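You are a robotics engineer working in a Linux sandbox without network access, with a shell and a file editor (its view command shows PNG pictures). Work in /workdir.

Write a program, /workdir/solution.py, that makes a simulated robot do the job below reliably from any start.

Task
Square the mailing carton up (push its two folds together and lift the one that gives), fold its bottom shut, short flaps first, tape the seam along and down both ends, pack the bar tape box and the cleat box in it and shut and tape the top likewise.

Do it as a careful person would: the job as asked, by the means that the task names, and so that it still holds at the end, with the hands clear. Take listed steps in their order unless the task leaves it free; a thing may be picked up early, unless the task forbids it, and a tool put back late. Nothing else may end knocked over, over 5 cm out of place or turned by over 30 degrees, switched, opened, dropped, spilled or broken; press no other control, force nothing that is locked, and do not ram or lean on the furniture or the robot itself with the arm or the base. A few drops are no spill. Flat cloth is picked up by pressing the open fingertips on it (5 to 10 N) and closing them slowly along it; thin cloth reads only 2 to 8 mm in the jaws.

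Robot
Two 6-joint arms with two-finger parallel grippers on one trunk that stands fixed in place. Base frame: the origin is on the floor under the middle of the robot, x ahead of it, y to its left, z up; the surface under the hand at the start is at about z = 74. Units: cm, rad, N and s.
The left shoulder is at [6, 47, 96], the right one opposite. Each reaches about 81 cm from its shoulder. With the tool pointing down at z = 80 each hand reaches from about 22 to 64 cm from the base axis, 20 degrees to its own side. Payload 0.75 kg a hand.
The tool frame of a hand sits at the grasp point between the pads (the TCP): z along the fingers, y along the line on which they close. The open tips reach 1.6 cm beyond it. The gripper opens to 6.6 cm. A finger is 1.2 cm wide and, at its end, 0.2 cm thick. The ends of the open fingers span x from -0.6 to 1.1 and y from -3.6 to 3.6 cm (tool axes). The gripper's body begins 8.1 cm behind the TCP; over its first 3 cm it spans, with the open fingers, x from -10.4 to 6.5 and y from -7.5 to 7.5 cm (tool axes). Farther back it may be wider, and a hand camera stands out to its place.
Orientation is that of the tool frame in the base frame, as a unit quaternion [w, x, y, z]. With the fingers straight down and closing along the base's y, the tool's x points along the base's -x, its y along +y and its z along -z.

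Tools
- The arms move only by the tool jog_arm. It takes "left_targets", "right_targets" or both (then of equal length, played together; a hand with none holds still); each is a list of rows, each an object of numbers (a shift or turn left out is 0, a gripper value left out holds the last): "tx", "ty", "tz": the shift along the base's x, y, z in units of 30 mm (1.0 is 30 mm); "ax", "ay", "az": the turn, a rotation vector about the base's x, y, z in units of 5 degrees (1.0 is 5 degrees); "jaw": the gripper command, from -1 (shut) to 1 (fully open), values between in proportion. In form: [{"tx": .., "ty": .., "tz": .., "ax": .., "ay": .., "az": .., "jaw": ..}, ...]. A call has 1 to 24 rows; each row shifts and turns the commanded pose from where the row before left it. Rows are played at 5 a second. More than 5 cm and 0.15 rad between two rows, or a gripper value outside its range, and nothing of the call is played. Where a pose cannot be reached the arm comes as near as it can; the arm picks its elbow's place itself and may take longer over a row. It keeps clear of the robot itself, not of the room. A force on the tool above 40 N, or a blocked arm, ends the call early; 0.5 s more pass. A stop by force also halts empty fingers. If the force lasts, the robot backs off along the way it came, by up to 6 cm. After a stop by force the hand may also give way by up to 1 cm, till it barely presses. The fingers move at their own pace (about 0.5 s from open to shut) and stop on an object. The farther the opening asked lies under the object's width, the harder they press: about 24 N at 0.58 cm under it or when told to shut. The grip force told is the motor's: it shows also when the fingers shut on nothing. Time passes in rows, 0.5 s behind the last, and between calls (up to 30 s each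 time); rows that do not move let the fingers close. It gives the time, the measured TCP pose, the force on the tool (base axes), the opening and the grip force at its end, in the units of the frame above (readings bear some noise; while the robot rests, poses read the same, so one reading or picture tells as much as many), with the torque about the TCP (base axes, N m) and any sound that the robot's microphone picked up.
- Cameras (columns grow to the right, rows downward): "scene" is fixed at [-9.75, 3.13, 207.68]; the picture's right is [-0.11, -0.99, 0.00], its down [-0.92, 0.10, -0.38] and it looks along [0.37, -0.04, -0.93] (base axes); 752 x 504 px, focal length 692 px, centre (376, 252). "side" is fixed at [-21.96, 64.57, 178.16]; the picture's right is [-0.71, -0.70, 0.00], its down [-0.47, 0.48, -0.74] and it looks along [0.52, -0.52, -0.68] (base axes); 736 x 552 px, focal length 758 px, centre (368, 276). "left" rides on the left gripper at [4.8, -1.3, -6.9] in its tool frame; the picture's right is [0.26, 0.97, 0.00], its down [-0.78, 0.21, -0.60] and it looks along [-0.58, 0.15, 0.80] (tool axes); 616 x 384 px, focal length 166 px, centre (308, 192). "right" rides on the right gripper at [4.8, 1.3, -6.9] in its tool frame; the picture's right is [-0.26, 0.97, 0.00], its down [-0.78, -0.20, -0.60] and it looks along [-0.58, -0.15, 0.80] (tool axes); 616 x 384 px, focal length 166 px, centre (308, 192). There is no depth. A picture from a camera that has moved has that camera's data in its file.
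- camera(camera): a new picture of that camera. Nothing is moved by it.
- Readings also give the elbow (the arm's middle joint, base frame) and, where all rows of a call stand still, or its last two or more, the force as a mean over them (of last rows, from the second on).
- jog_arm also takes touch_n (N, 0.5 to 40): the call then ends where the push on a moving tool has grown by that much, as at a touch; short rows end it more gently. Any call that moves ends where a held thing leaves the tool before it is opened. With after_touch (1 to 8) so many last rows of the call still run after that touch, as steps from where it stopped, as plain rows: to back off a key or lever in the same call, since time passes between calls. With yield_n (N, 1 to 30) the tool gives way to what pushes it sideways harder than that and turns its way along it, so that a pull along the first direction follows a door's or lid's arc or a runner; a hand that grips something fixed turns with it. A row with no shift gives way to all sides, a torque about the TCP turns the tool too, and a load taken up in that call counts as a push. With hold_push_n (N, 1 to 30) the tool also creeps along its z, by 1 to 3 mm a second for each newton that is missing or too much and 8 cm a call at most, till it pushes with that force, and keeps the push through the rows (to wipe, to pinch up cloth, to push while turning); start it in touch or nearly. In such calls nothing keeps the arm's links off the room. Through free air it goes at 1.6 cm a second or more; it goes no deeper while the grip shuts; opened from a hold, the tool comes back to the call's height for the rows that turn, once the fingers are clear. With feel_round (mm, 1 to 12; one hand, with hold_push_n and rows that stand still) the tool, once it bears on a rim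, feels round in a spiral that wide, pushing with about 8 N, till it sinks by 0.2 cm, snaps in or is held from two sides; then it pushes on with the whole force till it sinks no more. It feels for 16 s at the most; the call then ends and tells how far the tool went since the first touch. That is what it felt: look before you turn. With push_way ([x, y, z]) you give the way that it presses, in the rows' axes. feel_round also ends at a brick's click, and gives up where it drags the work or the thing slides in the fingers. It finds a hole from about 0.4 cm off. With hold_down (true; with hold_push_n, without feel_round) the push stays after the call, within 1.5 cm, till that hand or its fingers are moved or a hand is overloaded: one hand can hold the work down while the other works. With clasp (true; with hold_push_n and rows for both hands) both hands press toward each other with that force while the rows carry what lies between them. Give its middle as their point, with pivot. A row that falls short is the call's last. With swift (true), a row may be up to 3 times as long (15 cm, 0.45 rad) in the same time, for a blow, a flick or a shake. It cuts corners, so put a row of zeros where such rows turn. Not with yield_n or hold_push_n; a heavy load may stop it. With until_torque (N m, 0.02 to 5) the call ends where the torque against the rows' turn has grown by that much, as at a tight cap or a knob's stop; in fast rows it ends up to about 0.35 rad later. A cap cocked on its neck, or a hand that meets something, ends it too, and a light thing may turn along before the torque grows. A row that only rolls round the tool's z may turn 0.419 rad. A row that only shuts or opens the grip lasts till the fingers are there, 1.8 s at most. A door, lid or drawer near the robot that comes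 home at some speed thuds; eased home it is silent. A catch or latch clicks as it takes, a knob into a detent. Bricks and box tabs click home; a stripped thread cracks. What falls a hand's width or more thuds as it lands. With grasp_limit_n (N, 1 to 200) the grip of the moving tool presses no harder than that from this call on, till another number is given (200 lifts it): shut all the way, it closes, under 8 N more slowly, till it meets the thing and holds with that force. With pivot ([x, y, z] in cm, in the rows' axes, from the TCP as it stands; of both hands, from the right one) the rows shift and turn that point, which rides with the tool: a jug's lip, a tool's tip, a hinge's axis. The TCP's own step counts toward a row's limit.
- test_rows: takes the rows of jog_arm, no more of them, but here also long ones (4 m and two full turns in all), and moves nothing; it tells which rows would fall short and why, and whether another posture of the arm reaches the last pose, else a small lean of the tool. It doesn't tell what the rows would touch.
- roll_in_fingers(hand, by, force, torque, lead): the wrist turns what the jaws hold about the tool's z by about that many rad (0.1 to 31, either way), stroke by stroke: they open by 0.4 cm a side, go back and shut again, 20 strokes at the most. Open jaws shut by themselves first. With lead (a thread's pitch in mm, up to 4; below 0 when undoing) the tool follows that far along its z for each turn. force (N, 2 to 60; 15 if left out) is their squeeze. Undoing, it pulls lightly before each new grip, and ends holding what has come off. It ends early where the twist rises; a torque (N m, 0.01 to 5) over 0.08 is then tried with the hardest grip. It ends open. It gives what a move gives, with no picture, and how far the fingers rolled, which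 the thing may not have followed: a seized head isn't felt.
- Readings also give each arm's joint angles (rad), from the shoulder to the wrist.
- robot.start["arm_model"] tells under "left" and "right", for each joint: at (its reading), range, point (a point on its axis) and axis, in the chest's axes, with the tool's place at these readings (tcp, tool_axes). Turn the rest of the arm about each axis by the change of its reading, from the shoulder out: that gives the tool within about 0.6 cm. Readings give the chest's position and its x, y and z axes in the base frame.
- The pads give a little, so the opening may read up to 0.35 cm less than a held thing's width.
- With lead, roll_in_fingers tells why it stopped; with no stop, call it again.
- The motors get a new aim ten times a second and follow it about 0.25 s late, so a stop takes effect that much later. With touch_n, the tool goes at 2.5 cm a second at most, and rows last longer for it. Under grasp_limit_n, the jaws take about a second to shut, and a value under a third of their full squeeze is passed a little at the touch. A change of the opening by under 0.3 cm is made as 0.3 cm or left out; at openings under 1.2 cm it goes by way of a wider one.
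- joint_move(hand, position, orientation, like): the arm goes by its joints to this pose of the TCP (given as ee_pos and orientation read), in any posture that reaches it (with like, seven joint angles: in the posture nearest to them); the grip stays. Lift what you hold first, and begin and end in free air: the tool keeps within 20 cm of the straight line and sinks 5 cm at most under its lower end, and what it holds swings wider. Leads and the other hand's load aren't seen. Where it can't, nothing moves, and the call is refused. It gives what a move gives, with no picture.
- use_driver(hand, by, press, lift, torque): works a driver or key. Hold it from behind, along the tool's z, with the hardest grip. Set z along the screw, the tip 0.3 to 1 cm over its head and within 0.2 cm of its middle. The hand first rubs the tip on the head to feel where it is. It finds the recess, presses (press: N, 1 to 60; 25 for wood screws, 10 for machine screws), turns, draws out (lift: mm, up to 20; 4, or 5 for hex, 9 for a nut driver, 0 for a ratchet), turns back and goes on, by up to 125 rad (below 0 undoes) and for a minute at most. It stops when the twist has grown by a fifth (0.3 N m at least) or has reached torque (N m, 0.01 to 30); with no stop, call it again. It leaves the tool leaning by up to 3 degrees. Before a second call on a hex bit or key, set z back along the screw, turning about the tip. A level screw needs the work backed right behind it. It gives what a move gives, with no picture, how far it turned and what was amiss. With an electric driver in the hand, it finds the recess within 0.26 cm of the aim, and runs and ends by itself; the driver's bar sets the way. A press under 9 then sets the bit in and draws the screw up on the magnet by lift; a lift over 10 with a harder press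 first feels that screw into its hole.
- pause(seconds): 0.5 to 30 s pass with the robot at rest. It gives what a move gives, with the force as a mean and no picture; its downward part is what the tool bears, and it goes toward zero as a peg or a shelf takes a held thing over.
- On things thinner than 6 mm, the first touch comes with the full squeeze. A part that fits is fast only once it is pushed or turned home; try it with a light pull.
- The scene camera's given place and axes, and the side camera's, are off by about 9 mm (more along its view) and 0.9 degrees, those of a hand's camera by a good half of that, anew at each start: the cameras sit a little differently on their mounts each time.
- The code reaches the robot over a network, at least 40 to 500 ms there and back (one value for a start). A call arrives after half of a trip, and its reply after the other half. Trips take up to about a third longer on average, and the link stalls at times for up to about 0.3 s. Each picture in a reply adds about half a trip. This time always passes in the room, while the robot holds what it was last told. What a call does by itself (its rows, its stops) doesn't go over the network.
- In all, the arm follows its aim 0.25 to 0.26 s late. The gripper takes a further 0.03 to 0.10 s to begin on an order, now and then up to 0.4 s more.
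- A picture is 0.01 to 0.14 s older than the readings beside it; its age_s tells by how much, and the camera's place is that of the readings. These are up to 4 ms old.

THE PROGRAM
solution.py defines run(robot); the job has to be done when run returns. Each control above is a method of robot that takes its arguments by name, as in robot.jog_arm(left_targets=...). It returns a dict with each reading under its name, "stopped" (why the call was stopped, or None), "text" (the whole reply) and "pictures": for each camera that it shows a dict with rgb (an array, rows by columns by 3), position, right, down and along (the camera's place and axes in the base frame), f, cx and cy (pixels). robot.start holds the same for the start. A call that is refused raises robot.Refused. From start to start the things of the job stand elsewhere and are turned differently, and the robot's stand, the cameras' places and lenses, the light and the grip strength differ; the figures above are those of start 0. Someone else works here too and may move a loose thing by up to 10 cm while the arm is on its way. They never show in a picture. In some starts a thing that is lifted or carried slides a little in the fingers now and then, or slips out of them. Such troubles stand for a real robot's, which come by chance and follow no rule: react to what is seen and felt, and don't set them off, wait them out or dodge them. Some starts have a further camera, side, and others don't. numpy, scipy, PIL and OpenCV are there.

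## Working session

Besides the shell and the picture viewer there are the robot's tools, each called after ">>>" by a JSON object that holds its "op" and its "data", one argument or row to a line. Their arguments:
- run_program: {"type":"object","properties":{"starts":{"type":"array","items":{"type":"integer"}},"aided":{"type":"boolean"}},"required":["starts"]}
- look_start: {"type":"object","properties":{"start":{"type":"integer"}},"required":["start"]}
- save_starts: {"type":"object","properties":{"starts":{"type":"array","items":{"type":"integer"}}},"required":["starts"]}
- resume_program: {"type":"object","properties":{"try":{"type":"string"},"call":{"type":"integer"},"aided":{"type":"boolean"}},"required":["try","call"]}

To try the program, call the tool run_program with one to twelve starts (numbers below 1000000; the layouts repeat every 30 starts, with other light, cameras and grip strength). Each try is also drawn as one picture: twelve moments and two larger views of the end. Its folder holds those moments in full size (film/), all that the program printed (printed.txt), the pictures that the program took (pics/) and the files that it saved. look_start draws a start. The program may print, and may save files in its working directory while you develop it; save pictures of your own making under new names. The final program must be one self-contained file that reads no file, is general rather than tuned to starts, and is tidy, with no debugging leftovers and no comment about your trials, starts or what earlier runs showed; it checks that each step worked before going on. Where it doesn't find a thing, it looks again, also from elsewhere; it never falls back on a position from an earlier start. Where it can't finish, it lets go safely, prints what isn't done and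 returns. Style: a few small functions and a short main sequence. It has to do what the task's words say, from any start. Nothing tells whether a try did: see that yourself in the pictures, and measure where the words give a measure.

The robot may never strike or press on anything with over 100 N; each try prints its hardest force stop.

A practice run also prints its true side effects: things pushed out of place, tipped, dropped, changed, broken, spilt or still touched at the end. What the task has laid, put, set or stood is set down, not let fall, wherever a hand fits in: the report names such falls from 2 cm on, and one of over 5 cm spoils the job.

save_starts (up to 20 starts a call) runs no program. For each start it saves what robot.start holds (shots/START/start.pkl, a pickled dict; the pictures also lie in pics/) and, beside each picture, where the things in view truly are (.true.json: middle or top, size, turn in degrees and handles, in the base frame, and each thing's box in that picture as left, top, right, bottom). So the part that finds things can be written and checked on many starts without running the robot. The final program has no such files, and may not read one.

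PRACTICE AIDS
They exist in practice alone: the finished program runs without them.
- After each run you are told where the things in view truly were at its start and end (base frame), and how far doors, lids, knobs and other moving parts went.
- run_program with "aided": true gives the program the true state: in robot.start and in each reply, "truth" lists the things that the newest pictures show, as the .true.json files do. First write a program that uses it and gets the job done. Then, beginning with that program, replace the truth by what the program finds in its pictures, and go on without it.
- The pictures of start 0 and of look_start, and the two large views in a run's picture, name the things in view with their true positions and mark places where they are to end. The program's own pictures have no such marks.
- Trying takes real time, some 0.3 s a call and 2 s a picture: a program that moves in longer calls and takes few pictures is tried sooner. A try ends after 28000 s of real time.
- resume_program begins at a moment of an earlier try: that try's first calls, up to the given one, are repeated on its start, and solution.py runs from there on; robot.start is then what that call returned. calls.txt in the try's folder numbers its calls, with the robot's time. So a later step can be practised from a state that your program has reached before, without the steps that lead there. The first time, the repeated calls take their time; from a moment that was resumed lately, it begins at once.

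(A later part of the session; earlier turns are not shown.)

```bash
cd /workdir && dev/sum 122; dev/tp 122
```

```text
##### 122_start12
tape1@234: | 253 thing r tap q0.94 (49.8,-52.8,13.2) e(1.0,0.4,0.2) w88 92,91,54,53 w88 97,93,91,90 b29 b31 b31 w88 93,93,90,90 tp0.46 tp0.67 tp0.40
gun1@340:
over@341: w88 93,93,90,90 tp0.47 w88 ?,91,90,? | 354 taped False 0.00,0.00,0.00,0.00,0.00
cleat@354: w88 0,-0,1,-0 w88 -0,-0,-2,?
bar@382: w88 -0,-0,-1,?
short2@400: w88 -0,-0,-1,? w88 87,92,-1,? cov-0.30,-0.31
tape2@411: w88 87,92,-1,? | 423 standing q1.01 (38.8,-17.3,175.3) e(0.2,0.0,86.3) w88 87,92,-1,-0 | 431 standing q0.72 (38.5,-17.5,175.4) e(0.0,0.3,86.4) w88 96,92,90,90 b26 b28 b27 w88 91,92,90,90 tp0.48 tp0.62 tp0.31
gun2@506: | end 507 real 884
```

```bash
cd /workdir && dev/prep tries=4
```

```text
(no output)
```

>>> {"op": "run_program", "data": {
  "starts": [17,19,22,23,24,25],
  "aided": true
}}

```text
start 17: the program ran to its end; ended at 993 s after 427 calls; force stops 0; side effects: none; picture: runs/123_start17/film.png
truly, at the start (base frame, cm): mailing carton middle [51.0, -11.0, 74.2], turned -100.0 degrees; bar tape box middle [52.0, 12.0, 76.5], turned -90.0 degrees; mailing carton inside top [46.6, -10.3, 81.3], turned -100.0 degrees; cleat box middle [42.0, 9.4, 75.5], turned -103.0 degrees; mailing carton back bottom flap middle [40.1, -23.3, 75.1], turned to 0.0 degrees (shut 90.0, open 0.0); mailing carton front bottom flap middle [42.5, -9.5, 74.2], turned to 0.0 degrees (shut 90.0, open 0.0); mailing carton left bottom flap middle [43.4, -6.6, 74.8], turned to 0.0 degrees (shut 90.0, open 0.0); mailing carton back wall middle [48.6, -24.8, 75.1], turned to 178.0 degrees (shut 90.0, open 0.0); mailing carton left wall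 middle [51.5, -8.1, 74.8], turned to 2.0 degrees (shut 90.0, open 0.0); mailing carton back top flap middle [57.1, -26.3, 75.1], turned to 0.0 degrees (shut 90.0, open 0.0); mailing carton front top flap middle [59.5, -12.5, 74.2], turned to 0.0 degrees (shut 90.0, open 0.0); mailing carton left top flap middle [59.6, -9.5, 74.8], turned to 0.0 degrees (shut 90.0, open 0.0)
truly, at the end (base frame, cm): mailing carton middle [36.9, -24.9, 79.2], turned 175.0 degrees; bar tape box middle [36.4, -17.3, 77.0], turned 84.0 degrees; mailing carton inside top [37.5, -17.8, 74.8], turned 175.0 degrees; cleat box middle [41.7, -16.2, 76.2], turned 83.0 degrees; mailing carton front top flap middle [37.2, -21.4, 84.3], turned to 90.3 degrees (shut 90.0, open 0.0); mailing carton right top flap middle [30.6, -17.1, 83.8], turned to 92.2 degrees (shut 90.0, open 0.0); mailing carton left top flap middle [43.8, -18.4, 83.9], turned to 90.8 degrees (shut 90.0, open 0.0); mailing carton back top flap middle [37.3, -14.1, 84.3], turned to 90.4 degrees (shut 90.0, open 0.0); mailing carton right wall middle [27.1, -16.9, 79.2], turned to 87.6 degrees (shut 90.0, open 0.0); mailing carton front bottom flap middle [37.2, -21.4, 74.2], turned to 90.0 degrees (shut 90.0, open 0.0); red tape gun middle [50.6, -50.9, 76.9], turned 6.0 degrees; mailing carton left wall middle [47.4, -18.6, 79.2], turned to 87.6 degrees (shut 90.0, open 0.0); mailing carton right bottom flap middle [30.6, -17.1, 74.5], turned to 89.7 degrees (shut 90.0, open 0.0); mailing carton left bottom flap middle [43.8, -18.4, 74.5], turned to 89.7 degrees (shut 90.0, open 0.0); mailing carton back wall middle [37.6, -10.6, 79.2], turned to 92.4 degrees (shut 90.0, open 0.0); mailing carton back bottom flap middle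 [37.3, -14.1, 74.2], turned to 90.0 degrees (shut 90.0, open 0.0)
truly, parts that move: mailing carton back bottom flap turns from 90 (shut) to 0 (open) degrees: 0 at the start, -1.8 to 90.5 on the way, 90 at the end; mailing carton front bottom flap turns from 90 (shut) to 0 (open) degrees: 0 at the start, -2.3 to 90.6 on the way, 90 at the end; mailing carton left bottom flap turns from 90 (shut) to 0 (open) degrees: 0 at the start, 0 to 157.4 on the way, 89.7 at the end; mailing carton back wall turns from 90 (shut) to 0 (open) degrees: 178 at the start, 45 to 178 on the way, 92.4 at the end; mailing carton left wall turns from 90 (shut) to 0 (open) degrees: 2 at the start, 2 to 135 on the way, 87.6 at the end; mailing carton back top flap turns from 90 (shut) to 0 (open) degrees: 0 at the start, -1.7 to 90.4 on the way, 90.4 at the end; mailing carton front top flap turns from 90 (shut) to 0 (open) degrees: 0 at the start, -6.8 to 90.6 on the way, 90.3 at the end; mailing carton left top flap turns from 90 (shut) to 0 (open) degrees: 0 at the start, 0 to 149.8 on the way, 90.8 at the end

start 19: the program ran to its end; ended at 1044 s after 418 calls; force stops 0; side effects: none; picture: runs/123_start19/film.png
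truly, at the start (base frame, cm): mailing carton middle [44.4, -11.8, 74.2], turned -91.0 degrees; bar tape box middle [57.0, 7.0, 76.5], turned -90.0 degrees; mailing carton inside top [40.0, -11.8, 81.3], turned -91.0 degrees; cleat box middle [45.3, 8.2, 75.5], turned -93.0 degrees; mailing carton front bottom flap middle [35.8, -11.8, 74.2], turned to 0.0 degrees (shut 90.0, open 0.0); mailing carton left bottom flap middle [36.2, -8.8, 74.8], turned to 0.0 degrees (shut 90.0, open 0.0); mailing carton back bottom flap middle [35.7, -25.7, 75.1], turned to 0.0 degrees (shut 90.0, open 0.0); mailing carton left wall middle [44.5, -8.8, 74.8], turned to 2.0 degrees (shut 90.0, open 0.0); mailing carton back wall middle [44.3, -25.8, 75.1], turned to 178.0 degrees (shut 90.0, open 0.0); mailing carton left top flap middle [52.7, -8.9, 74.8], turned to 0.0 degrees (shut 90.0, open 0.0); mailing carton front top flap middle [53.1, -11.9, 74.2], turned to 0.0 degrees (shut 90.0, open 0.0); mailing carton back top flap middle [52.9, -25.9, 75.1], turned to 0.0 degrees (shut 90.0, open 0.0)
truly, at the end (base frame, cm): mailing carton middle [39.3, -24.4, 79.2], turned 175.0 degrees; bar tape box middle [38.9, -16.3, 77.0], turned 85.0 degrees; mailing carton inside top [40.0, -17.2, 74.8], turned 175.0 degrees; cleat box middle [44.1, -15.8, 76.2], turned 85.0 degrees; mailing carton front top flap middle [39.7, -20.8, 84.3], turned to 90.3 degrees (shut 90.0, open 0.0); mailing carton right top flap middle [33.2, -16.5, 83.8], turned to 92.0 degrees (shut 90.0, open 0.0); mailing carton left top flap middle [46.3, -17.9, 83.9], turned to 90.8 degrees (shut 90.0, open 0.0); mailing carton back top flap middle [39.8, -13.6, 84.3], turned to 90.4 degrees (shut 90.0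, open 0.0); mailing carton right wall middle [29.6, -16.3, 79.2], turned to 87.9 degrees (shut 90.0, open 0.0); mailing carton front bottom flap middle [39.7, -20.8, 74.2], turned to 90.0 degrees (shut 90.0, open 0.0); red tape gun middle [49.9, -54.3, 76.9], turned 7.0 degrees; mailing carton right bottom flap middle [33.2, -16.5, 74.5], turned to 89.7 degrees (shut 90.0, open 0.0); mailing carton left wall middle [49.9, -18.1, 79.2], turned to 87.9 degrees (shut 90.0, open 0.0); mailing carton left bottom flap middle [46.3, -17.9, 74.5], turned to 89.7 degrees (shut 90.0, open 0.0); mailing carton back wall middle [40.1, -10.0, 79.2], turned to 92.1 degrees (shut 90.0, open 0.0); mailing carton back bottom flap middle [39.8, -13.6, 74.2], turned to 90.0 degrees (shut 90.0, open 0.0)
truly, parts that move: mailing carton front bottom flap turns from 90 (shut) to 0 (open) degrees: 0 at the start, -1.7 to 90.7 on the way, 90 at the end; mailing carton left bottom flap turns from 90 (shut) to 0 (open) degrees: 0 at the start, 0 to 153.8 on the way, 89.7 at the end; mailing carton back bottom flap turns from 90 (shut) to 0 (open) degrees: 0 at the start, -2.2 to 90.5 on the way, 90 at the end; mailing carton left wall turns from 90 (shut) to 0 (open) degrees: 2 at the start, 2 to 135 on the way, 87.9 at the end; mailing carton back wall turns from 90 (shut) to 0 (open) degrees: 178 at the start, 45 to 178 on the way, 92.1 at the end; mailing carton left top flap turns from 90 (shut) to 0 (open) degrees: 0 at the start, 0 to 149.9 on the way, 90.8 at the end; mailing carton front top flap turns from 90 (shut) to 0 (open) degrees: 0 at the start, -6.5 to 90.5 on the way, 90.3 at the end; mailing carton back top flap turns from 90 (shut) to 0 (open) degrees: 0 at the start,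 -1.9 to 90.4 on the way, 90.4 at the end

start 22: the program ran to its end; ended at 1018 s after 444 calls; force stops 0; side effects: none; picture: runs/123_start22/film.png
truly, at the start (base frame, cm): bar tape box middle [52.0, 2.0, 76.5], turned -90.0 degrees; mailing carton inside top [43.5, -24.1, 81.3], turned -116.0 degrees; cleat box middle [41.4, 6.4, 75.5], turned -105.0 degrees; mailing carton back bottom flap middle [33.7, -34.9, 75.1], turned to 0.0 degrees (shut 90.0, open 0.0); mailing carton front bottom flap middle [39.7, -22.3, 74.2], turned to 0.0 degrees (shut 90.0, open 0.0); mailing carton back wall middle [41.5, -38.6, 75.1], turned to 178.0 degrees (shut 90.0, open 0.0); mailing carton left bottom flap middle [41.4, -19.7, 74.8], turned to 0.0 degrees (shut 90.0, open 0.0); mailing carton right wall middle [40.2, -41.4, 74.4], turned to 2.0 degrees (shut 90.0, open 0.0); mailing carton left wall middle [48.8, -23.3, 74.8], turned to 2.0 degrees (shut 90.0, open 0.0); mailing carton back top flap middle [49.3, -42.4, 75.1], turned to 0.0 degrees (shut 90.0, open 0.0); mailing carton front top flap middle [55.3, -29.7, 74.2], turned to 0.0 degrees (shut 90.0, open 0.0); mailing carton left top flap middle [56.2, -26.8, 74.8], turned to 0.0 degrees (shut 90.0, open 0.0); red tape gun middle [45.3, -60.8, 76.9], turned 14.0 degrees; carton leaflet middle [75.9, 3.0, 87.3], turned -94.0 degrees
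truly, at the end (base frame, cm): mailing carton middle [37.8, -24.7, 79.2], turned 176.0 degrees; bar tape box middle [37.3, -17.0, 77.0], turned 85.0 degrees; mailing carton inside top [38.3, -17.6, 74.8], turned 176.0 degrees; cleat box middle [42.5, -15.6, 76.2], turned 85.0 degrees; mailing carton front top flap middle [38.0, -21.2, 84.3], turned to 90.3 degrees (shut 90.0, open 0.0); mailing carton right top flap middle [31.4, -17.0, 83.9], turned to 90.9 degrees (shut 90.0, open 0.0); mailing carton left top flap middle [44.6, -18.1, 83.9], turned to 90.4 degrees (shut 90.0, open 0.0); mailing carton back top flap middle [38.0, -13.9, 84.3], turned to 90.4 degrees (shut 90.0, open 0.0); mailing carton right wall middle [27.9, -16.8, 79.2], turned to 87.9 degrees (shut 90.0, open 0.0); mailing carton front bottom flap middle [38.0, -21.2, 74.2], turned to 90.0 degrees (shut 90.0, open 0.0); mailing carton right bottom flap middle [31.4, -17.0, 74.5], turned to 89.7 degrees (shut 90.0, open 0.0); mailing carton left wall middle [48.2, -18.2, 79.2], turned to 87.9 degrees (shut 90.0, open 0.0); red tape gun middle [46.7, -61.0, 76.9], turned 13.0 degrees; mailing carton left bottom flap middle [44.6, -18.1, 74.5], turned to 89.7 degrees (shut 90.0, open 0.0); mailing carton back wall middle [38.3, -10.4, 79.2], turned to 92.1 degrees (shut 90.0, open 0.0); mailing carton back bottom flap middle [38.0, -13.9, 74.2], turned to 90.0 degrees (shut 90.0, open 0.0)
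truly, parts that move: mailing carton back bottom flap turns from 90 (shut) to 0 (open) degrees: 0 at the start, -1.4 to 90.4 on the way, 90 at the end; mailing carton front bottom flap turns from 90 (shut) to 0 (open) degrees: 0 at the start, -2.2 to 90.4 on the way, 90 at the end; mailing carton back wall turns from 90 (shut) to 0 (open) degrees: 178 at the start, 45 to 178 on the way, 92.1 at the end; mailing carton left bottom flap turns from 90 (shut) to 0 (open) degrees: 0 at the start, 0 to 152.9 on the way, 89.7 at the end; mailing carton right wall turns from 90 (shut) to 0 (open) degrees: 2 at the start, 2 to 135 on the way, 87.9 at the end; mailing carton left wall turns from 90 (shut) to 0 (open) degrees: 2 at the start, 2 to 135 on the way, 87.9 at the end; mailing carton back top flap turns from 90 (shut) to 0 (open) degrees: 0 at the start, -5.7 to 90.4 on the way, 90.4 at the end; mailing carton front top flap turns from 90 (shut) to 0 (open) degrees: 0 at the start, -6.8 to 90.4 on the way, 90.3 at the end

start 23: the program ran to its end; ended at 1134 s after 457 calls; force stops 1, the hardest at 40 N; side effects: none; picture: runs/123_start23/film.png
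truly, at the start (base frame, cm): mailing carton middle [39.8, -17.2, 74.2], turned -15.0 degrees; bar tape box middle [52.0, 12.0, 76.5], turned -90.0 degrees; mailing carton inside top [38.7, -21.5, 81.3], turned -15.0 degrees; cleat box middle [38.1, 9.2, 75.5], turned -41.0 degrees; mailing carton left wall middle [36.9, -16.4, 74.8], turned to 2.0 degrees (shut 90.0, open 0.0); mailing carton left bottom flap middle [34.8, -24.4, 74.8], turned to 0.0 degrees (shut 90.0, open 0.0); mailing carton front bottom flap middle [37.6, -25.5, 74.2], turned to 0.0 degrees (shut 90.0, open 0.0); mailing carton left top flap middle [39.0, -8.5, 74.8], turned to 0.0 degrees (shut 90.0, open 0.0); mailing carton front top flap middle [42.1, -8.9, 74.2], turned to 0.0 degrees (shut 90.0, open 0.0); mailing carton back wall middle [53.3, -20.8, 75.1], turned to 178.0 degrees (shut 90.0, open 0.0); mailing carton back bottom flap middle [51.1, -29.2, 75.1], turned to 0.0 degrees (shut 90.0, open 0.0); mailing carton back top flap middle [55.6, -12.5, 75.1], turned to 0.0 degrees (shut 90.0, open 0.0)
truly, at the end (base frame, cm): mailing carton middle [38.0, -25.2, 79.2], turned 172.0 degrees; bar tape box middle [38.0, -17.3, 77.0], turned 83.0 degrees; mailing carton inside top [39.1, -18.1, 74.8], turned 172.0 degrees; cleat box middle [43.9, -17.0, 76.2], turned 76.0 degrees; mailing carton front top flap middle [38.6, -21.7, 84.3], turned to 90.4 degrees (shut 90.0, open 0.0); mailing carton right top flap middle [32.3, -17.0, 83.7], turned to 92.7 degrees (shut 90.0, open 0.0); mailing carton left top flap middle [45.4, -19.1, 83.8], turned to 91.2 degrees (shut 90.0, open 0.0); mailing carton back top flap middle [39.2, -14.4, 84.3], turned to 90.5 degrees (shut 90.0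, open 0.0); mailing carton right wall middle [28.8, -16.6, 79.2], turned to 88.2 degrees (shut 90.0, open 0.0); mailing carton front bottom flap middle [38.6, -21.7, 74.2], turned to 90.0 degrees (shut 90.0, open 0.0); red tape gun middle [48.4, -53.3, 76.9], turned 16.0 degrees; mailing carton right bottom flap middle [32.3, -17.0, 74.5], turned to 89.7 degrees (shut 90.0, open 0.0); mailing carton left wall middle [48.9, -19.5, 79.2], turned to 88.2 degrees (shut 90.0, open 0.0); mailing carton left bottom flap middle [45.4, -19.1, 74.5], turned to 89.7 degrees (shut 90.0, open 0.0); mailing carton back wall middle [39.7, -10.9, 79.2], turned to 91.8 degrees (shut 90.0, open 0.0); mailing carton back bottom flap middle [39.2, -14.4, 74.2], turned to 90.0 degrees (shut 90.0, open 0.0)
truly, parts that move: mailing carton left wall turns from 90 (shut) to 0 (open) degrees: 2 at the start, 2 to 135 on the way, 88.2 at the end; mailing carton left bottom flap turns from 90 (shut) to 0 (open) degrees: 0 at the start, -0.1 to 153.9 on the way, 89.7 at the end; mailing carton front bottom flap turns from 90 (shut) to 0 (open) degrees: 0 at the start, -1.7 to 90.7 on the way, 90 at the end; mailing carton left top flap turns from 90 (shut) to 0 (open) degrees: 0 at the start, 0 to 149.6 on the way, 91.2 at the end; mailing carton front top flap turns from 90 (shut) to 0 (open) degrees: 0 at the start, -5.5 to 90.6 on the way, 90.4 at the end; mailing carton back wall turns from 90 (shut) to 0 (open) degrees: 178 at the start, 45 to 178 on the way, 91.8 at the end; mailing carton back bottom flap turns from 90 (shut) to 0 (open) degrees: 0 at the start, -1.5 to 90.5 on the way, 90 at the end; mailing carton back top flap turns from 90 (shut) to 0 (open) degrees: 0 at the start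, -1.8 to 90.5 on the way, 90.5 at the end

start 24: the program ran to its end; ended at 1009 s after 421 calls; force stops 0; side effects: none; picture: runs/123_start24/film.png
truly, at the start (base frame, cm): mailing carton middle [44.8, -9.1, 74.2], turned -71.0 degrees; bar tape box middle [52.0, 17.0, 76.5], turned -90.0 degrees; mailing carton inside top [40.6, -10.6, 81.3], turned -71.0 degrees; cleat box middle [41.8, 22.7, 75.5], turned 11.0 degrees; mailing carton left bottom flap middle [36.1, -8.9, 74.8], turned to 0.0 degrees (shut 90.0, open 0.0); mailing carton front bottom flap middle [36.6, -11.9, 74.2], turned to 0.0 degrees (shut 90.0, open 0.0); mailing carton left wall middle [43.9, -6.3, 74.8], turned to 2.0 degrees (shut 90.0, open 0.0); mailing carton back bottom flap middle [41.1, -25.2, 75.1], turned to 0.0 degrees (shut 90.0, open 0.0); mailing carton back wall middle [49.3, -22.4, 75.1], turned to 178.0 degrees (shut 90.0, open 0.0); mailing carton left top flap middle [51.7, -3.7, 74.8], turned to 0.0 degrees (shut 90.0, open 0.0); mailing carton front top flap middle [53.0, -6.4, 74.2], turned to 0.0 degrees (shut 90.0, open 0.0); mailing carton back top flap middle [57.5, -19.6, 75.1], turned to 0.0 degrees (shut 90.0, open 0.0); carton leaflet middle [71.8, 11.1, 87.3], turned -76.0 degrees
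truly, at the end (base frame, cm): mailing carton middle [38.6, -24.5, 79.2], turned 174.0 degrees; bar tape box middle [38.3, -16.7, 77.0], turned 85.0 degrees; mailing carton inside top [39.4, -17.4, 74.8], turned 174.0 degrees; cleat box middle [43.5, -15.7, 76.2], turned 86.0 degrees; mailing carton front top flap middle [39.0, -21.0, 84.3], turned to 90.3 degrees (shut 90.0, open 0.0); mailing carton right top flap middle [32.5, -16.5, 83.8], turned to 91.5 degrees (shut 90.0, open 0.0); mailing carton left top flap middle [45.7, -18.2, 83.9], turned to 90.7 degrees (shut 90.0, open 0.0); mailing carton back top flap middle [39.2, -13.7, 84.3], turned to 90.4 degrees (shut 90.0, open 0.0); mailing carton right wall middle [29.0, -16.2, 79.2], turned to 87.6 degrees (shut 90.0, open 0.0); mailing carton front bottom flap middle [39.0, -21.0, 74.2], turned to 90.0 degrees (shut 90.0, open 0.0); red tape gun middle [49.8, -51.5, 76.9], turned 20.0 degrees; mailing carton right bottom flap middle [32.6, -16.5, 74.5], turned to 89.7 degrees (shut 90.0, open 0.0); mailing carton left wall middle [49.2, -18.5, 79.2], turned to 87.6 degrees (shut 90.0, open 0.0); mailing carton left bottom flap middle [45.7, -18.2, 74.5], turned to 89.7 degrees (shut 90.0, open 0.0); mailing carton back wall middle [39.6, -10.2, 79.2], turned to 92.4 degrees (shut 90.0, open 0.0); mailing carton back bottom flap middle [39.2, -13.7, 74.2], turned to 90.0 degrees (shut 90.0, open 0.0)
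truly, parts that move: mailing carton left bottom flap turns from 90 (shut) to 0 (open) degrees: 0 at the start, 0 to 157.2 on the way, 89.7 at the end; mailing carton front bottom flap turns from 90 (shut) to 0 (open) degrees: 0 at the start, -1.8 to 90.6 on the way, 90 at the end; mailing carton left wall turns from 90 (shut) to 0 (open) degrees: 2 at the start, 2 to 135 on the way, 87.6 at the end; mailing carton back bottom flap turns from 90 (shut) to 0 (open) degrees: 0 at the start, -1.5 to 90.4 on the way, 90 at the end; mailing carton back wall turns from 90 (shut) to 0 (open) degrees: 178 at the start, 45 to 178 on the way, 92.4 at the end; mailing carton left top flap turns from 90 (shut) to 0 (open) degrees: 0 at the start, 0 to 152.5 on the way, 90.7 at the end; mailing carton front top flap turns from 90 (shut) to 0 (open) degrees: 0 at the start, -7.1 to 90.5 on the way, 90.3 at the end; mailing carton back top flap turns from 90 (shut) to 0 (open) degrees: 0 at the start, -2.1 to 90.4 on the way, 90.4 at the end

start 25: the program ran to its end; ended at 1153 s after 462 calls; force stops 0; side effects: none; picture: runs/123_start25/film.png
truly, at the start (base frame, cm): mailing carton middle [49.4, -16.8, 74.2], turned -57.0 degrees; bar tape box middle [57.0, 17.0, 76.5], turned -90.0 degrees; mailing carton inside top [45.6, -19.2, 81.3], turned -57.0 degrees; cleat box middle [45.6, 15.2, 75.5], turned -66.0 degrees; mailing carton left bottom flap middle [40.8, -18.7, 74.8], turned to 0.0 degrees (shut 90.0, open 0.0); mailing carton front bottom flap middle [42.1, -21.5, 74.2], turned to 0.0 degrees (shut 90.0, open 0.0); mailing carton left wall middle [47.8, -14.3, 74.8], turned to 2.0 degrees (shut 90.0, open 0.0); mailing carton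 left top flap middle [54.7, -9.9, 74.8], turned to 0.0 degrees (shut 90.0, open 0.0); mailing carton back bottom flap middle [49.7, -33.3, 75.1], turned to 0.0 degrees (shut 90.0, open 0.0); mailing carton front top flap middle [56.7, -12.2, 74.2], turned to 0.0 degrees (shut 90.0, open 0.0); mailing carton back wall middle [56.9, -28.6, 75.1], turned to 178.0 degrees (shut 90.0, open 0.0)
truly, at the end (base frame, cm): mailing carton middle [38.8, -25.0, 79.2], turned 175.0 degrees; bar tape box middle [38.2, -17.3, 77.0], turned 85.0 degrees; mailing carton inside top [39.4, -17.9, 74.8], turned 175.0 degrees; cleat box middle [43.4, -16.4, 76.2], turned 84.0 degrees; mailing carton front top flap middle [39.1, -21.5, 84.3], turned to 90.3 degrees (shut 90.0, open 0.0); mailing carton right top flap middle [32.5, -17.1, 83.8], turned to 91.8 degrees (shut 90.0, open 0.0); mailing carton left top flap middle [45.7, -18.6, 83.9], turned to 90.6 degrees (shut 90.0, open 0.0); mailing carton right wall middle [28.9, -17.0, 79.2], turned to 87.5 degrees (shut 90.0, open 0.0); mailing carton back top flap middle [39.1, -14.2, 84.3], turned to 90.4 degrees (shut 90.0, open 0.0); mailing carton front bottom flap middle [39.1, -21.5, 74.2], turned to 90.0 degrees (shut 90.0, open 0.0); red tape gun middle [50.8, -52.0, 76.9], turned 21.0 degrees; mailing carton right bottom flap middle [32.5, -17.1, 74.5], turned to 89.7 degrees (shut 90.0, open 0.0); mailing carton left wall middle [49.2, -18.7, 79.2], turned to 87.5 degrees (shut 90.0, open 0.0); mailing carton left bottom flap middle [45.7, -18.6, 74.5], turned to 89.7 degrees (shut 90.0, open 0.0); mailing carton back wall middle [39.4, -10.7, 79.2], turned to 92.5 degrees (shut 90.0, open 0.0); mailing carton back bottom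 flap middle [39.1, -14.2, 74.2], turned to 90.0 degrees (shut 90.0, open 0.0)
truly, parts that move: mailing carton left bottom flap turns from 90 (shut) to 0 (open) degrees: 0 at the start, 0 to 155 on the way, 89.7 at the end; mailing carton front bottom flap turns from 90 (shut) to 0 (open) degrees: 0 at the start, -1.8 to 90.6 on the way, 90 at the end; mailing carton left wall turns from 90 (shut) to 0 (open) degrees: 2 at the start, 2 to 135 on the way, 87.5 at the end; mailing carton left top flap turns from 90 (shut) to 0 (open) degrees: 0 at the start, 0 to 149.7 on the way, 90.6 at the end; mailing carton back bottom flap turns from 90 (shut) to 0 (open) degrees: 0 at the start, -2.2 to 90.4 on the way, 90 at the end; mailing carton front top flap turns from 90 (shut) to 0 (open) degrees: 0 at the start, -6.9 to 90.5 on the way, 90.3 at the end; mailing carton back wall turns from 90 (shut) to 0 (open) degrees: 178 at the start, 45 to 178 on the way, 92.5 at the end; mailing carton back top flap turns from 90 (shut) to 0 (open) degrees: 0 at the start, -2.2 to 90.4 on the way, 90.4 at the end
```

```bash
cd /workdir && dev/sum 123; dev/tp 123
```

```text
##### 123_start17
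survey@0: fl(50.1,-17.7,-99.5) | cal 0.56,0.60,0.88,0.60,0.63,0.76,0.73,0.55,0.86,0.57,0.71
clear@34: | 51 thing l bar q0.33 NONE true(53.9,6.3,-90.0)
square@70: | 71 ly q1.02 (51.5,-11.0,-100.6) a-4/2 fl(50.3,-17.9,-100.6) fl(39.3,-4.3,-101.2) fl(39.1,-3.6,-91.4) fl(44.7,-8.9,-91.4) | 123 ly q0.97 (45.7,-2.1,-95.0) a4/12 | 141 ly q1.00 (47.5,-3.8,-94.2) a85/88
stand@141: | 142 ly q1.01 (47.5,-3.8,-94.1) a86/88 w86 0,1,0,-1
short1@153: w86 0,1,0,-1 w87 101,102,-1,-2 cov-0.34,-0.29
tape1@164: w87 101,102,-1,-2 w87 94,94,-1,-1 w88 97,93,91,90 b28 b27 | 220 under_gun q0.32 (38.4,-17.8,171.6) e(0.3,0.1,-1.4) w88 97,93,91,90 b29 w88 92,93,90,90 tp0.42 tp0.73 tp0.41
gun1@260:
over@261: w88 92,93,90,90 tp0.43 w88 ?,92,90,? | 274 taped False 0.00,0.00,0.08,0.00,0.12
cleat@274: w88 0,-0,0,0 w88 -0,0,0,?
bar@302: w88 -0,0,0,?
short2@320: w88 -0,0,0,? w88 88,92,0,? cov-0.27,-0.29
tape2@331: w88 88,92,0,? w88 88,92,-1,-0 w88 96,92,90,90 b30 b30 | 386 under_gun q0.27 (37.3,-17.7,174.3) e(0.1,0.1,-0.7) w88 95,92,90,90 b31 w88 91,92,90,90 tp0.43 tp0.61 tp0.44
gun2@426: | end 427 real 1214
##### 123_start19
survey@0: | 2 flat q1.66 (45.5,-18.1,-91.4) e(1.2,0.7,-0.4) | cal 0.79,0.86,0.91,0.62,0.83,0.89,0.94,0.92,0.81,0.68,0.68 | 31 thing r tap q0.54 (48.6,-54.4,6.5) e(-1.2,-0.4,-0.5)
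clear@34:
square@61: | 62 ly q1.64 (43.9,-12.1,-91.4) a0/2 fl(43.7,-19.1,-91.4) fl(45.3,-9.5,-93.2) | 104 ly q1.58 (46.7,-3.0,-95.3) a8/12 | 122 ly q1.42 (48.6,-4.0,-94.2) a88/87
stand@122: | 123 ly q1.43 (48.6,-4.0,-94.2) a88/87 w86 0,1,0,-0
short1@134: w86 0,1,0,-0 w88 90,91,-2,-1 cov-0.31,-0.36
tape1@145: w88 90,91,-2,-1 w87 90,90,-1,-1 | 165 standing q0.86 (38.3,-17.3,172.0) e(-1.0,0.1,-1.0) w88 98,93,91,90 b27 | 198 held_gun q0.70 (0.2,-0.0,1.5,29.6) e(-0.8,-1.0,-0.3) b28 | 231 standing q0.88 (38.4,-17.1,171.6) e(-1.0,-0.0,-1.4) w88 92,93,90,90 tp0.50 tp0.74 tp0.42
gun1@241:
over@242: | 243 standing q0.88 (38.4,-17.1,171.7) e(-1.0,-0.0,-1.3) w88 92,93,90,90 tp0.50 | 254 standing q0.71 (39.2,-7.8,181.7) e(-1.2,0.0,-0.3) w88 ?,92,90,? | 255 taped False 0.00,0.00,0.04,0.06,0.00
cleat@255: | 256 standing q0.83 (39.4,-7.8,182.0) e(-1.0,0.0,0.0) w88 0,-0,1,0 w88 -0,-0,-0,?
bar@283: w88 -0,-0,-0,? | 288 thing l bar q0.50 (49.8,26.2,89.6) e(2.3,2.1,179.6)
short2@309: w88 -0,-0,-0,? w88 88,88,-0,? cov-0.29,-0.32
tape2@320: w88 88,88,-0,? w88 88,88,-1,-0 | 340 standing q0.73 (38.6,-17.2,174.6) e(-1.1,0.0,-0.4) w88 94,92,90,90 | 354 held_gun q0.71 (0.0,-0.2,1.4,31.2) e(-0.8,-1.2,-0.3) | 356 under_gun q0.51 (38.7,-17.6,174.8) e(-1.0,-0.4,-0.2) w88 94,92,90,90 | 373 held_gun q0.70 (0.2,-0.0,1.3,29.5) e(-1.0,-0.8,-0.2) | 375 under_gun q0.39 (38.5,-17.5,173.6) e(-1.2,-0.3,-1.4) w88 94,92,90,90 b29 | 384 under_gun q0.67 (38.7,-17.1,175.0) e(-1.0,0.1,-0.0) w88 93,92,90,90 | 407 standing q0.97 (38.7,-17.2,174.9) e(-1.0,0.0,-0.1) w88 91,92,90,90 tp0.50 tp0.74 tp0.47
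gun2@417: | end 418 real 1265
##### 123_start22
survey@0: fly=np.float64(-32.20383896148463), | cal 0.76,0.81,0.83,0.85,0.84,0.91,0.86,0.93,0.94,0.70,0.77
clear@34: | STOP 54 stopped in row 5 (left hand): the held thing left the tool o | TROUBLE 54 [('clear_table', 915), ('take_box', 899), ('shift', 319), ('move', 279)] | clear: stopped in row 5 (left hand): the held thing left the tool one | 62 thing l bar q0.05 NONE true(52.3,4.9,-89.0)
square@86: | 87 ly q1.18 (47.6,-26.3,-116.1) a-5/2 fl(44.5,-32.6,-116.0) fl(39.5,-4.7,-119.3) fl(39.3,-3.8,-92.8) fl(44.6,-9.5,-93.3) | 140 ly q1.11 (46.3,-2.9,-96.5) a7/11 | 158 ly q1.07 (47.5,-4.3,-96.0) a88/88
stand@158: | 159 ly q0.96 (47.6,-3.2,-95.7) a83/88 w87 0,1,0,-1
short1@170: w87 0,1,0,-1 w89 89,89,-0,-1 cov-0.29,-0.37
tape1@181: w89 89,89,-0,-1 w87 89,89,-1,-1 w87 92,91,90,90 b25 b26 b25 w87 90,91,90,90 tp0.21 tp0.58 tp0.44
gun1@276:
over@277: w87 90,91,90,90 tp0.20 w87 ?,90,90,? | 290 taped False 0.01,0.00,0.03,0.02,0.04
cleat@290: w87 0,-0,1,0 w87 0,-0,0,?
bar@318: w87 0,-0,0,?
short2@336: w87 0,-0,0,? w87 86,88,-0,? cov-0.27,-0.36
tape2@347: w87 86,88,-0,? w87 86,88,-1,0 w88 91,91,90,90 b25 b25 b24 w88 90,91,90,90 tp0.29 tp0.57 tp0.37
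gun2@443: | end 444 real 1236
##### 123_start23
survey@0: | 2 flat q1.35 (47.6,-19.2,-15.0) e(1.0,-0.2,-0.0) | cal 0.68,0.87,0.90,0.79,0.79,0.86,0.86,0.83,0.93,0.73,0.69
clear@34:
square@61: | 62 ly q1.27 (40.3,-17.1,-14.8) a1/2 fl(47.1,-18.9,-14.8) fl(39.3,-4.9,-21.7) fl(39.0,-3.9,-63.0) fl(39.2,-4.2,-90.7) fl(44.8,-9.4,-91.2) | 120 ly q1.32 (46.1,-2.7,-94.6) a8/12 | STOP 133 stopped in row 24 (right hand): the force on the tool passed its limit at 40 N (the readings are fro | TROUBLE 133 [('square_up', 1034), ('push_folds', 1017), ('move', 279), ('play', 296)] | square: stopped in row 24 (right hand): the force on the tool passed its limit at 40 N (the readings are from after the stop); the commanded pose is n | 142 ly q1.35 (47.9,-2.1,-93.9) a23/28 | 161 ly q1.46 (49.0,-5.1,-92.3) a91/89
stand@161: | 162 ly q1.43 (49.0,-5.1,-92.3) a90/89 w87 -0,1,0,-0
short1@173: w87 -0,1,0,-0 w89 90,90,-0,-0 cov-0.32,-0.39
tape1@184: w89 90,90,-0,-0 w87 90,90,-0,-0 w88 97,93,91,90 b26 b27 b27 w88 92,93,90,90 tp0.37 tp0.68 tp0.44
gun1@280:
over@281: w88 92,93,90,90 tp0.37 w88 ?,92,90,? | 294 taped False 0.00,0.00,0.00,0.00,-0.08
cleat@294: w88 0,-0,1,0 w88 0,-0,2,?
bar@322: w88 0,-0,2,? | 327 thing l bar q0.09 NONE true(58.3,32.7,-90.0)
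short2@349: w88 0,-0,2,? w88 88,90,0,? cov-0.33,-0.38
tape2@360: w88 88,90,0,? w88 87,90,-1,-0 w88 95,93,91,90 b26 b24 b25 w88 91,93,90,90 tp0.38 tp0.55 tp0.47
gun2@456: | end 457 real 1333
##### 123_start24
survey@0: | 2 flat q1.27 (46.1,-14.7,-72.2) e(-1.0,1.0,-1.2) | cal 0.87,0.82,0.94,0.78,0.84,0.77,0.83,0.81,0.89,0.67,0.83
clear@34:
square@61: | 62 ly q1.29 (44.7,-9.6,-71.7) a-1/2 fl(46.9,-16.3,-71.6) fl(40.0,-4.4,-66.0) fl(39.4,-4.3,-89.5) fl(44.8,-9.1,-89.6) | 115 ly q1.27 (46.1,-2.5,-93.0) a5/11 | 133 ly q1.30 (47.5,-4.6,-92.8) a90/89
stand@133: | 134 ly q1.29 (47.5,-4.6,-92.8) a90/89 w87 0,1,0,-0
short1@145: w87 0,1,0,-0 w91 92,90,0,-0 cov-0.27,-0.31
tape1@156: w91 92,90,0,-0 w87 92,90,-1,-0 w88 96,92,90,90 | 190 held_gun q0.63 (-0.1,-0.3,2.1,24.9) e(-0.1,-1.1,-0.6) | 210 held_gun q0.59 (0.2,-0.1,2.1,28.2) e(-0.4,-1.6,-0.3) | 219 held_gun q0.67 (0.2,-0.2,2.4,27.5) e(0.3,-1.1,-0.0) w88 92,92,90,90 tp0.43 tp0.68 tp0.48
gun1@253:
over@254: w88 92,92,90,90 tp0.43 w88 ?,91,90,? | 267 taped False 0.04,0.00,0.00,0.00,0.00
cleat@267: w88 0,-0,1,0 w88 -0,-0,-1,?
bar@295: w88 -0,-0,-1,?
short2@313: w88 -0,-0,-1,? w88 90,91,-1,? cov-0.27,-0.28
tape2@324: w88 90,91,-1,? w88 89,90,-1,-0 w88 94,92,90,90 b26 b26 b27 w88 91,92,90,90 tp0.47 tp0.63 tp0.48
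gun2@420: | end 421 real 1224
##### 123_start25
survey@0: | 2 flat q1.36 (53.2,-21.3,-56.6) e(0.0,1.4,0.4) | cal 0.87,0.86,0.79,0.71,0.69,0.81,0.77,0.86,0.92,0.79,0.76
clear@34:
square@61: | 62 ly q1.36 (49.2,-16.9,-57.4) a0/2 fl(53.0,-22.8,-57.5) fl(38.7,-4.2,-55.5) fl(39.1,-4.0,-89.4) fl(46.5,-9.5,-91.2) | 115 ly q1.18 (47.5,-2.8,-94.2) a5/12 | 134 ly q1.43 (49.8,-4.7,-92.8) a90/89
stand@134: | 135 ly q1.44 (49.9,-4.7,-92.8) a91/89 w86 0,1,0,-0
short1@146: w86 0,1,0,-0 w88 90,92,-1,-1 cov-0.30,-0.33
tape1@157: w88 90,92,-1,-1 w87 89,92,-1,-1 w88 96,92,90,90 | STOP 185 stopped in row 11 (right hand): the held thing left the tool | TROUBLE 185 [('shut_and_tape', 1289), ('take_gun', 1158), ('move', 279), ('play', 296)] | tape1: stopped in row 11 (right hand): the held thing left the tool one w88 89,92,53,53 w88 94,92,90,90 b31 b30 b31 w88 91,92,90,90 tp0.60 tp0.69 tp0.48
gun1@294:
over@295: w88 91,92,90,90 tp0.60 w88 ?,91,90,? | 308 taped False 0.00,0.00,0.00,0.00,-0.01
cleat@308: w88 0,-0,1,0 w88 0,-0,-2,?
bar@336: w88 0,-0,-2,?
short2@354: w88 0,-0,-2,? w88 88,92,-1,? cov-0.28,-0.30
tape2@365: w88 88,92,-1,? w88 88,92,-1,-0 w88 94,92,90,90 b26 b26 | 420 under_gun q0.31 (38.7,-18.0,175.0) e(-0.3,-0.2,-0.0) w88 94,92,90,90 b27 w88 91,92,90,90 tp0.62 tp0.67 tp0.46
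gun2@461: | end 462 real 1369
```

View /workdir/m.png

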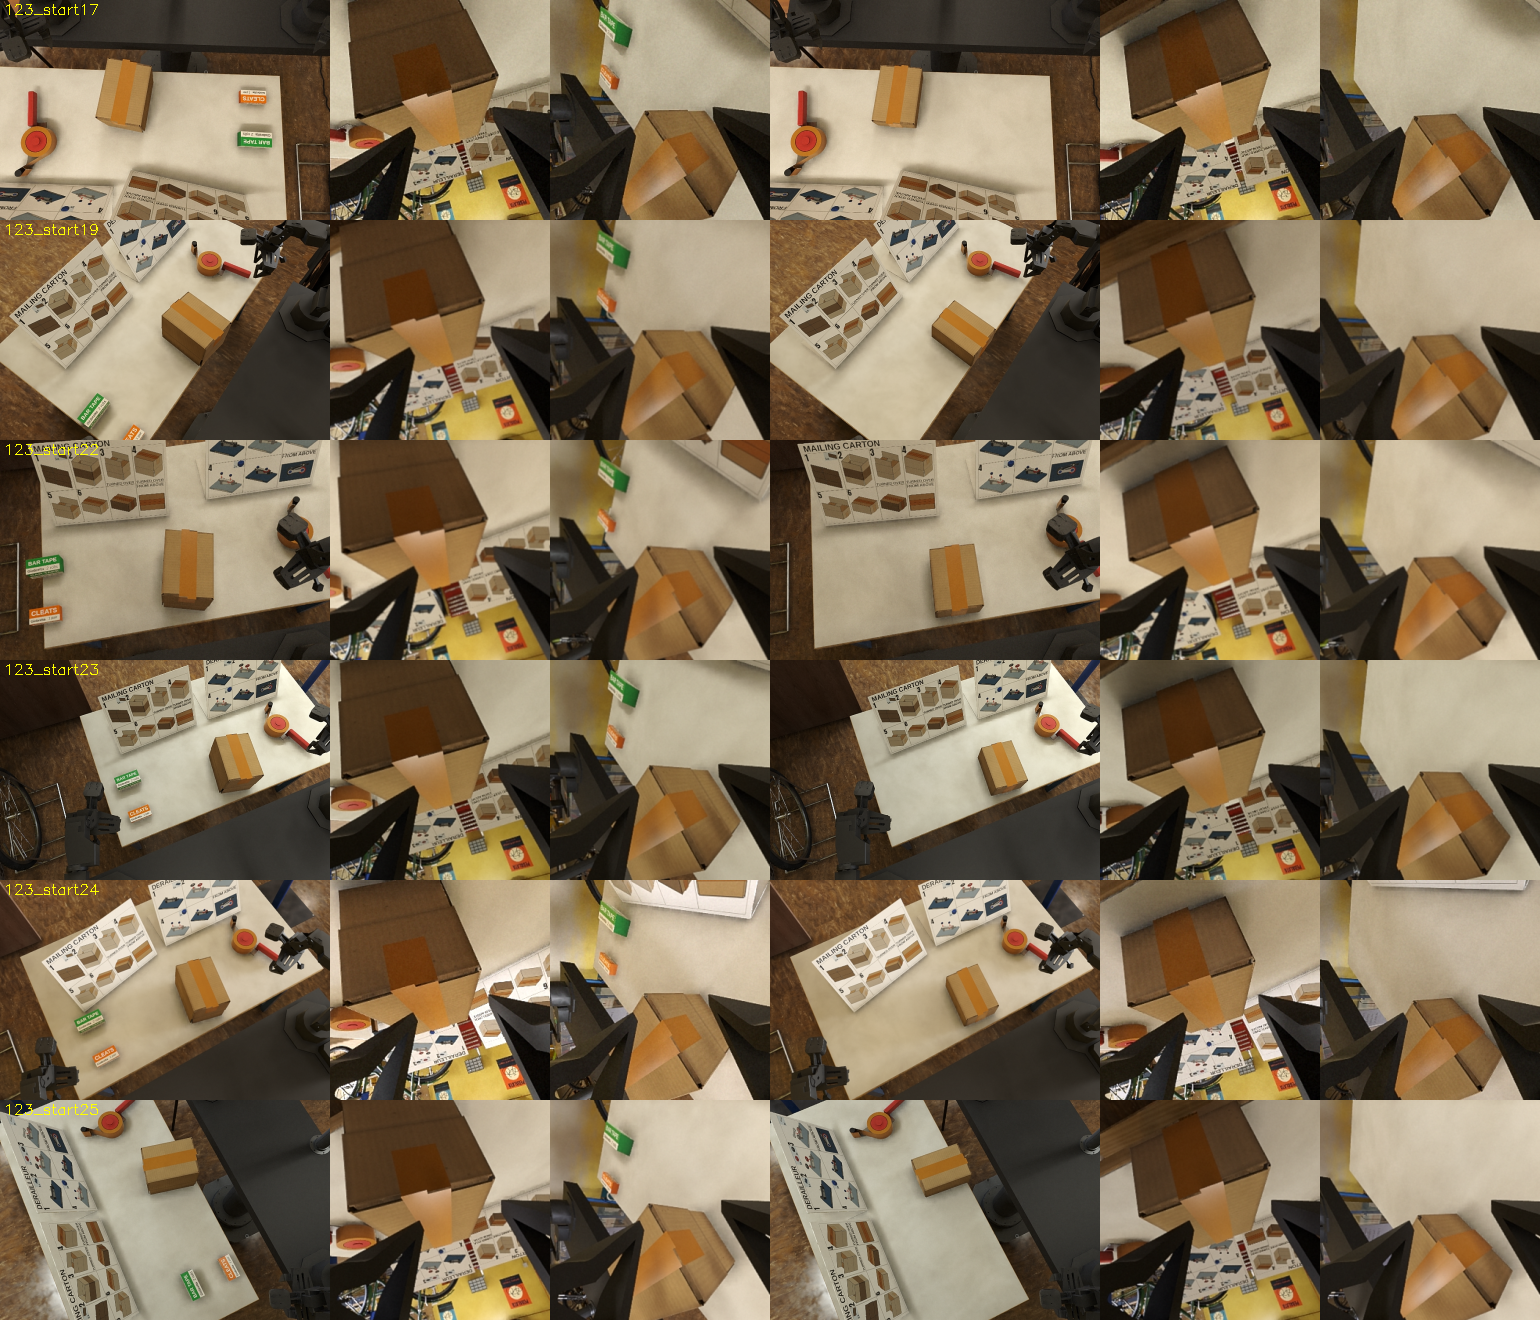

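```bash
cd /workdir && grep -n "^#1[1-3][0-9] " runs/123_start23/moves.txt | tail -22 | cut -c1-230; grep -n "^#1[1-3][0-9] " runs/123_start24/moves.txt | grep push_folds | cut -c1-230
```

```text
76:#113 loosen:983 L [35.4  1.  77.9] d[ 0.1 -0.3  1.2] F[-4.  9. 10.] T[ 0.18  0.23 -0.01] w6.52
77:#114 loosen:986 R [ 33.8 -21.8  84.3] d[ 0.1 -0.2 -0.4] F[-2. -3. -8.] T[0.08 0.   0.01] w6.59
78:#116 loosen:988 R [ 33.5 -28.3  80.8] d[-0.1  0.2 -0. ] F[2. 2. 2.] T[-0.08  0.1  -0.16] w6.59
79:#117 loosen:989 L [32.6  1.5 78.5] d[0.2 0.2 0.1] F[ 2. -8. -5.] T[ 0.03  0.   -0.17] w6.59
80:#118 loosen:990 L [33.4  1.1 91.6] d[ 0.2 -0.3 -0.1] F[-0. -0. -5.] T[-0.12 -0.02 -0.02] w6.59 R [ 33.6 -29.4  87.8] d[0.  0.1 0. ] F[-2.  0. -5.] T[ 0.08 -0.03  0.  ] w6.59
81:#119 square_up:1032 L [ 29.9  39.8 104.3] d[-0.1 -0.2  1.3] F[ 4. -2.  2.] T[-0.01 -0.07  0.1 ] w6.59 R [ 30.1 -39.8 103.2] d[0.1 0.2 0.2] F[4. 1. 3.] T[0.04 0.09 0.11] w6.59
82:#121 push_folds:1011 L [46.6 10.5 77.2] d[-0.4  0.3 -0.9] F[-6.  4.  3.] T[ 0.02  0.11 -0.05] w6.59 R [ 43.6 -34.4  85.3] d[-0.2 -0.2 -0.6] F[-8. -2.  1.] T[ 0.   -0.04 -0.13] w6.59
83:#123 push_folds:1012 L [46.6 10.5 76.8] d[ 0. -0.  0.] F[-7.  4.  4.] T[ 0.01  0.13 -0.07] w6.59
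84:#124 push_folds:1012 L [46.6 10.5 76.6] d[ 0.  -0.   0.1] F[-6.  3.  4.] T[ 0.04  0.1  -0.05] w6.59
85:#125 push_folds:1012 L [46.6 10.5 76.2] d[-0. -0. -0.] F[-6.  4.  4.] T[ 0.03  0.12 -0.07] w6.59
86:#126 push_folds:1012 L [46.6 10.5 75.9] d[ 0. -0. -0.] F[-7.  3.  3.] T[ 0.04  0.09 -0.04] w6.59
87:#127 push_folds:1012 L [46.7 10.5 75.8] d[ 0.1 -0.   0.1] F[-5.  5.  6.] T[0.04 0.06 0.  ] w6.59
88:#128 push_folds:1012 L [46.8 10.4 75.8] d[ 0.2 -0.1  0.4] F[-6.  6.  8.] T[ 0.05 -0.09  0.1 ] w6.55
89:#129 push_folds:1012 L [46.8 10.3 75.8] d[ 0.3 -0.2  0.7] F[-8.  7. 12.] T[ 0.1  -0.23  0.2 ] w6.52
90:#130 push_folds:1013 L [47.1 10.4 76. ] d[ 0.1  0.2 -0.5] F[-0. -0. -5.] T[-0.03 -0.16  0.01] w6.59
91:#131 push_folds:1014 L [47.   3.7 76.3] d[ 0.  -0.2  0.5] F[-8.  7.  5.] T[-0.02  0.05 -0.02] w6.59
92:#132 push_folds:1015 R [ 43.9 -31.3  77.1] d[-0.2 -0.1  0.1] F[-7. -3.  2.] T[0.03 0.   0.05] w6.59
93:#133 push_folds:1017 L [47.5  4.7 75.6] d[0. 0. 0.] F[-3.  2.  0.] T[-0.12 -0.06 -0.02] w6.59 R [ 45.3 -22.6  86.8] d[0. 0. 0.] F[3. 1. 0.] T[ 0.02 -0.06  0.  ] w6.59
94:#136 recover:792 L [47.6  4.8 75.7] d[0.1 0.  0. ] F[-1.  2. -2.] T[-0.09  0.04 -0.08] w6.59
95:#137 recover:793 L [47.8  6.7 79.7] d[ 0.2 -0.3  0.2] F[ 8. -6. -6.] T[-0.01 -0.11  0.06] w6.59
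96:#138 recover:792 R [ 45.3 -22.7  86.8] d[-0. -0. -0.] F[ 3.  2. -0.] T[-0.11  0.01 -0.04] w6.59
97:#139 recover:793 R [ 45.2 -22.9  91.7] d[-0.1  0.  -0.1] F[ 0. -1. -5.] T[ 0.05 -0.05  0.07] w6.59
79:#116 push_folds:1011 L [46.2 10.8 77.1] d[-0.4  0.4 -1. ] F[-7.  5.  4.] T[ 0.05  0.05 -0.06] w6.57 R [ 44.2 -34.4  85.5] d[-0.4 -0.1 -0.5] F[-7. -1.  1.] T[-0.07  0.09 -0.04] w6.6
80:#118 push_folds:1012 L [46.3 10.7 76.8] d[ 0.1 -0.1  0.1] F[-6.  5.  5.] T[ 0.05  0.04 -0.07] w6.57
81:#119 push_folds:1012 L [46.2 10.7 76.4] d[-0.   0.  -0.1] F[-5.  4.  4.] T[ 0.02  0.07 -0.04] w6.57
82:#120 push_folds:1012 L [46.2 10.8 76.1] d[-0.1  0.  -0.1] F[-6.  4.  5.] T[ 0.01  0.06 -0.07] w6.57
83:#121 push_folds:1012 L [46.3 10.7 76.1] d[ 0.  -0.1  0.1] F[-7.  6.  6.] T[0.05 0.02 0.02] w6.57
84:#122 push_folds:1012 L [46.4 10.6 76. ] d[ 0.1 -0.1  0.4] F[-9.  8.  8.] T[ 0.06 -0.09  0.07] w6.54
85:#123 push_folds:1012 L [46.5 10.6 76. ] d[ 0.2 -0.2  0.7] F[-8.  7. 11.] T[ 0.09 -0.11  0.11] w6.51
86:#124 push_folds:1013 L [46.5 10.5 76.3] d[-0.1  0.  -0.5] F[ 8. -5. -6.] T[ 0.05  0.05 -0.06] w6.57
87:#125 push_folds:1014 L [46.7  3.7 76.5] d[ 0.  -0.2  0.4] F[-9.  7.  5.] T[-0.05 -0.04 -0.01] w6.57
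88:#126 push_folds:1015 R [ 44.7 -31.4  76.9] d[-0.1 -0.1 -0. ] F[-6. -3.  2.] T[ 0.05 -0.06  0.04] w6.6
89:#128 push_folds:1017 L [46.5  6.3 77.3] d[-0.3 -0.3 -0.3] F[  7.   0. -10.] T[-0.25 -0.05  0.2 ] w6.57 R [ 45.7 -10.5  82.7] d[-0.1  0.3 -0.2] F[ 4. -1.  6.] T[-0.17  0.   -0.09] w6.6
90:#130 push_folds:1019 L [47.1 11.2 81.9] d[ 0.  -0.2  0. ] F[ 7. -3. -6.] T[ 0.02 -0.12  0.11] w6.57 R [ 45.4 -23.   94.6] d[ 0.2 -0.1 -0.7] F[ 0.  0. -4.] T[ 0.02 -0.09 -0.07] w6.6
```

```bash
cd /workdir && ls runs/123_start23/ | grep '^1[2-4]' ; ls runs/123_start23/pics | grep '^1[23]'; grep -n "^13[0-4]" runs/123_start23/calls.txt | cut -c1-400; ls runs/123_start23/film
```

```text
120_lying_scene.pk
120_lying_scene.png
122_unmoved_scene.pk
122_unmoved_scene.png
134_trouble_scene.pk
134_trouble_scene.png
142_lying_scene.pk
142_lying_scene.png
144_unmoved_scene.pk
144_unmoved_scene.png
130:130 304.1 s jog_arm
131:131 307.1 s jog_arm
132:132 310.3 s jog_arm
133:133 315.9 s jog_arm
134:134 316.2 s camera
00_0s.png
01_144s.png
02_248s.png
03_424s.png
04_584s.png
05_691s.png
06_751s.png
07_846s.png
08_903s.png
09_1029s.png
10_1103s.png
11_1134s.png
```

```bash
cd /workdir && dev/prep from=123_start23:square call=119 to=stand watch=push_folds split=push_folds cam=right "x=job.carton=Spot(46,-2.7,-94)"
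```

```text
resume 123_start23 call 61
```

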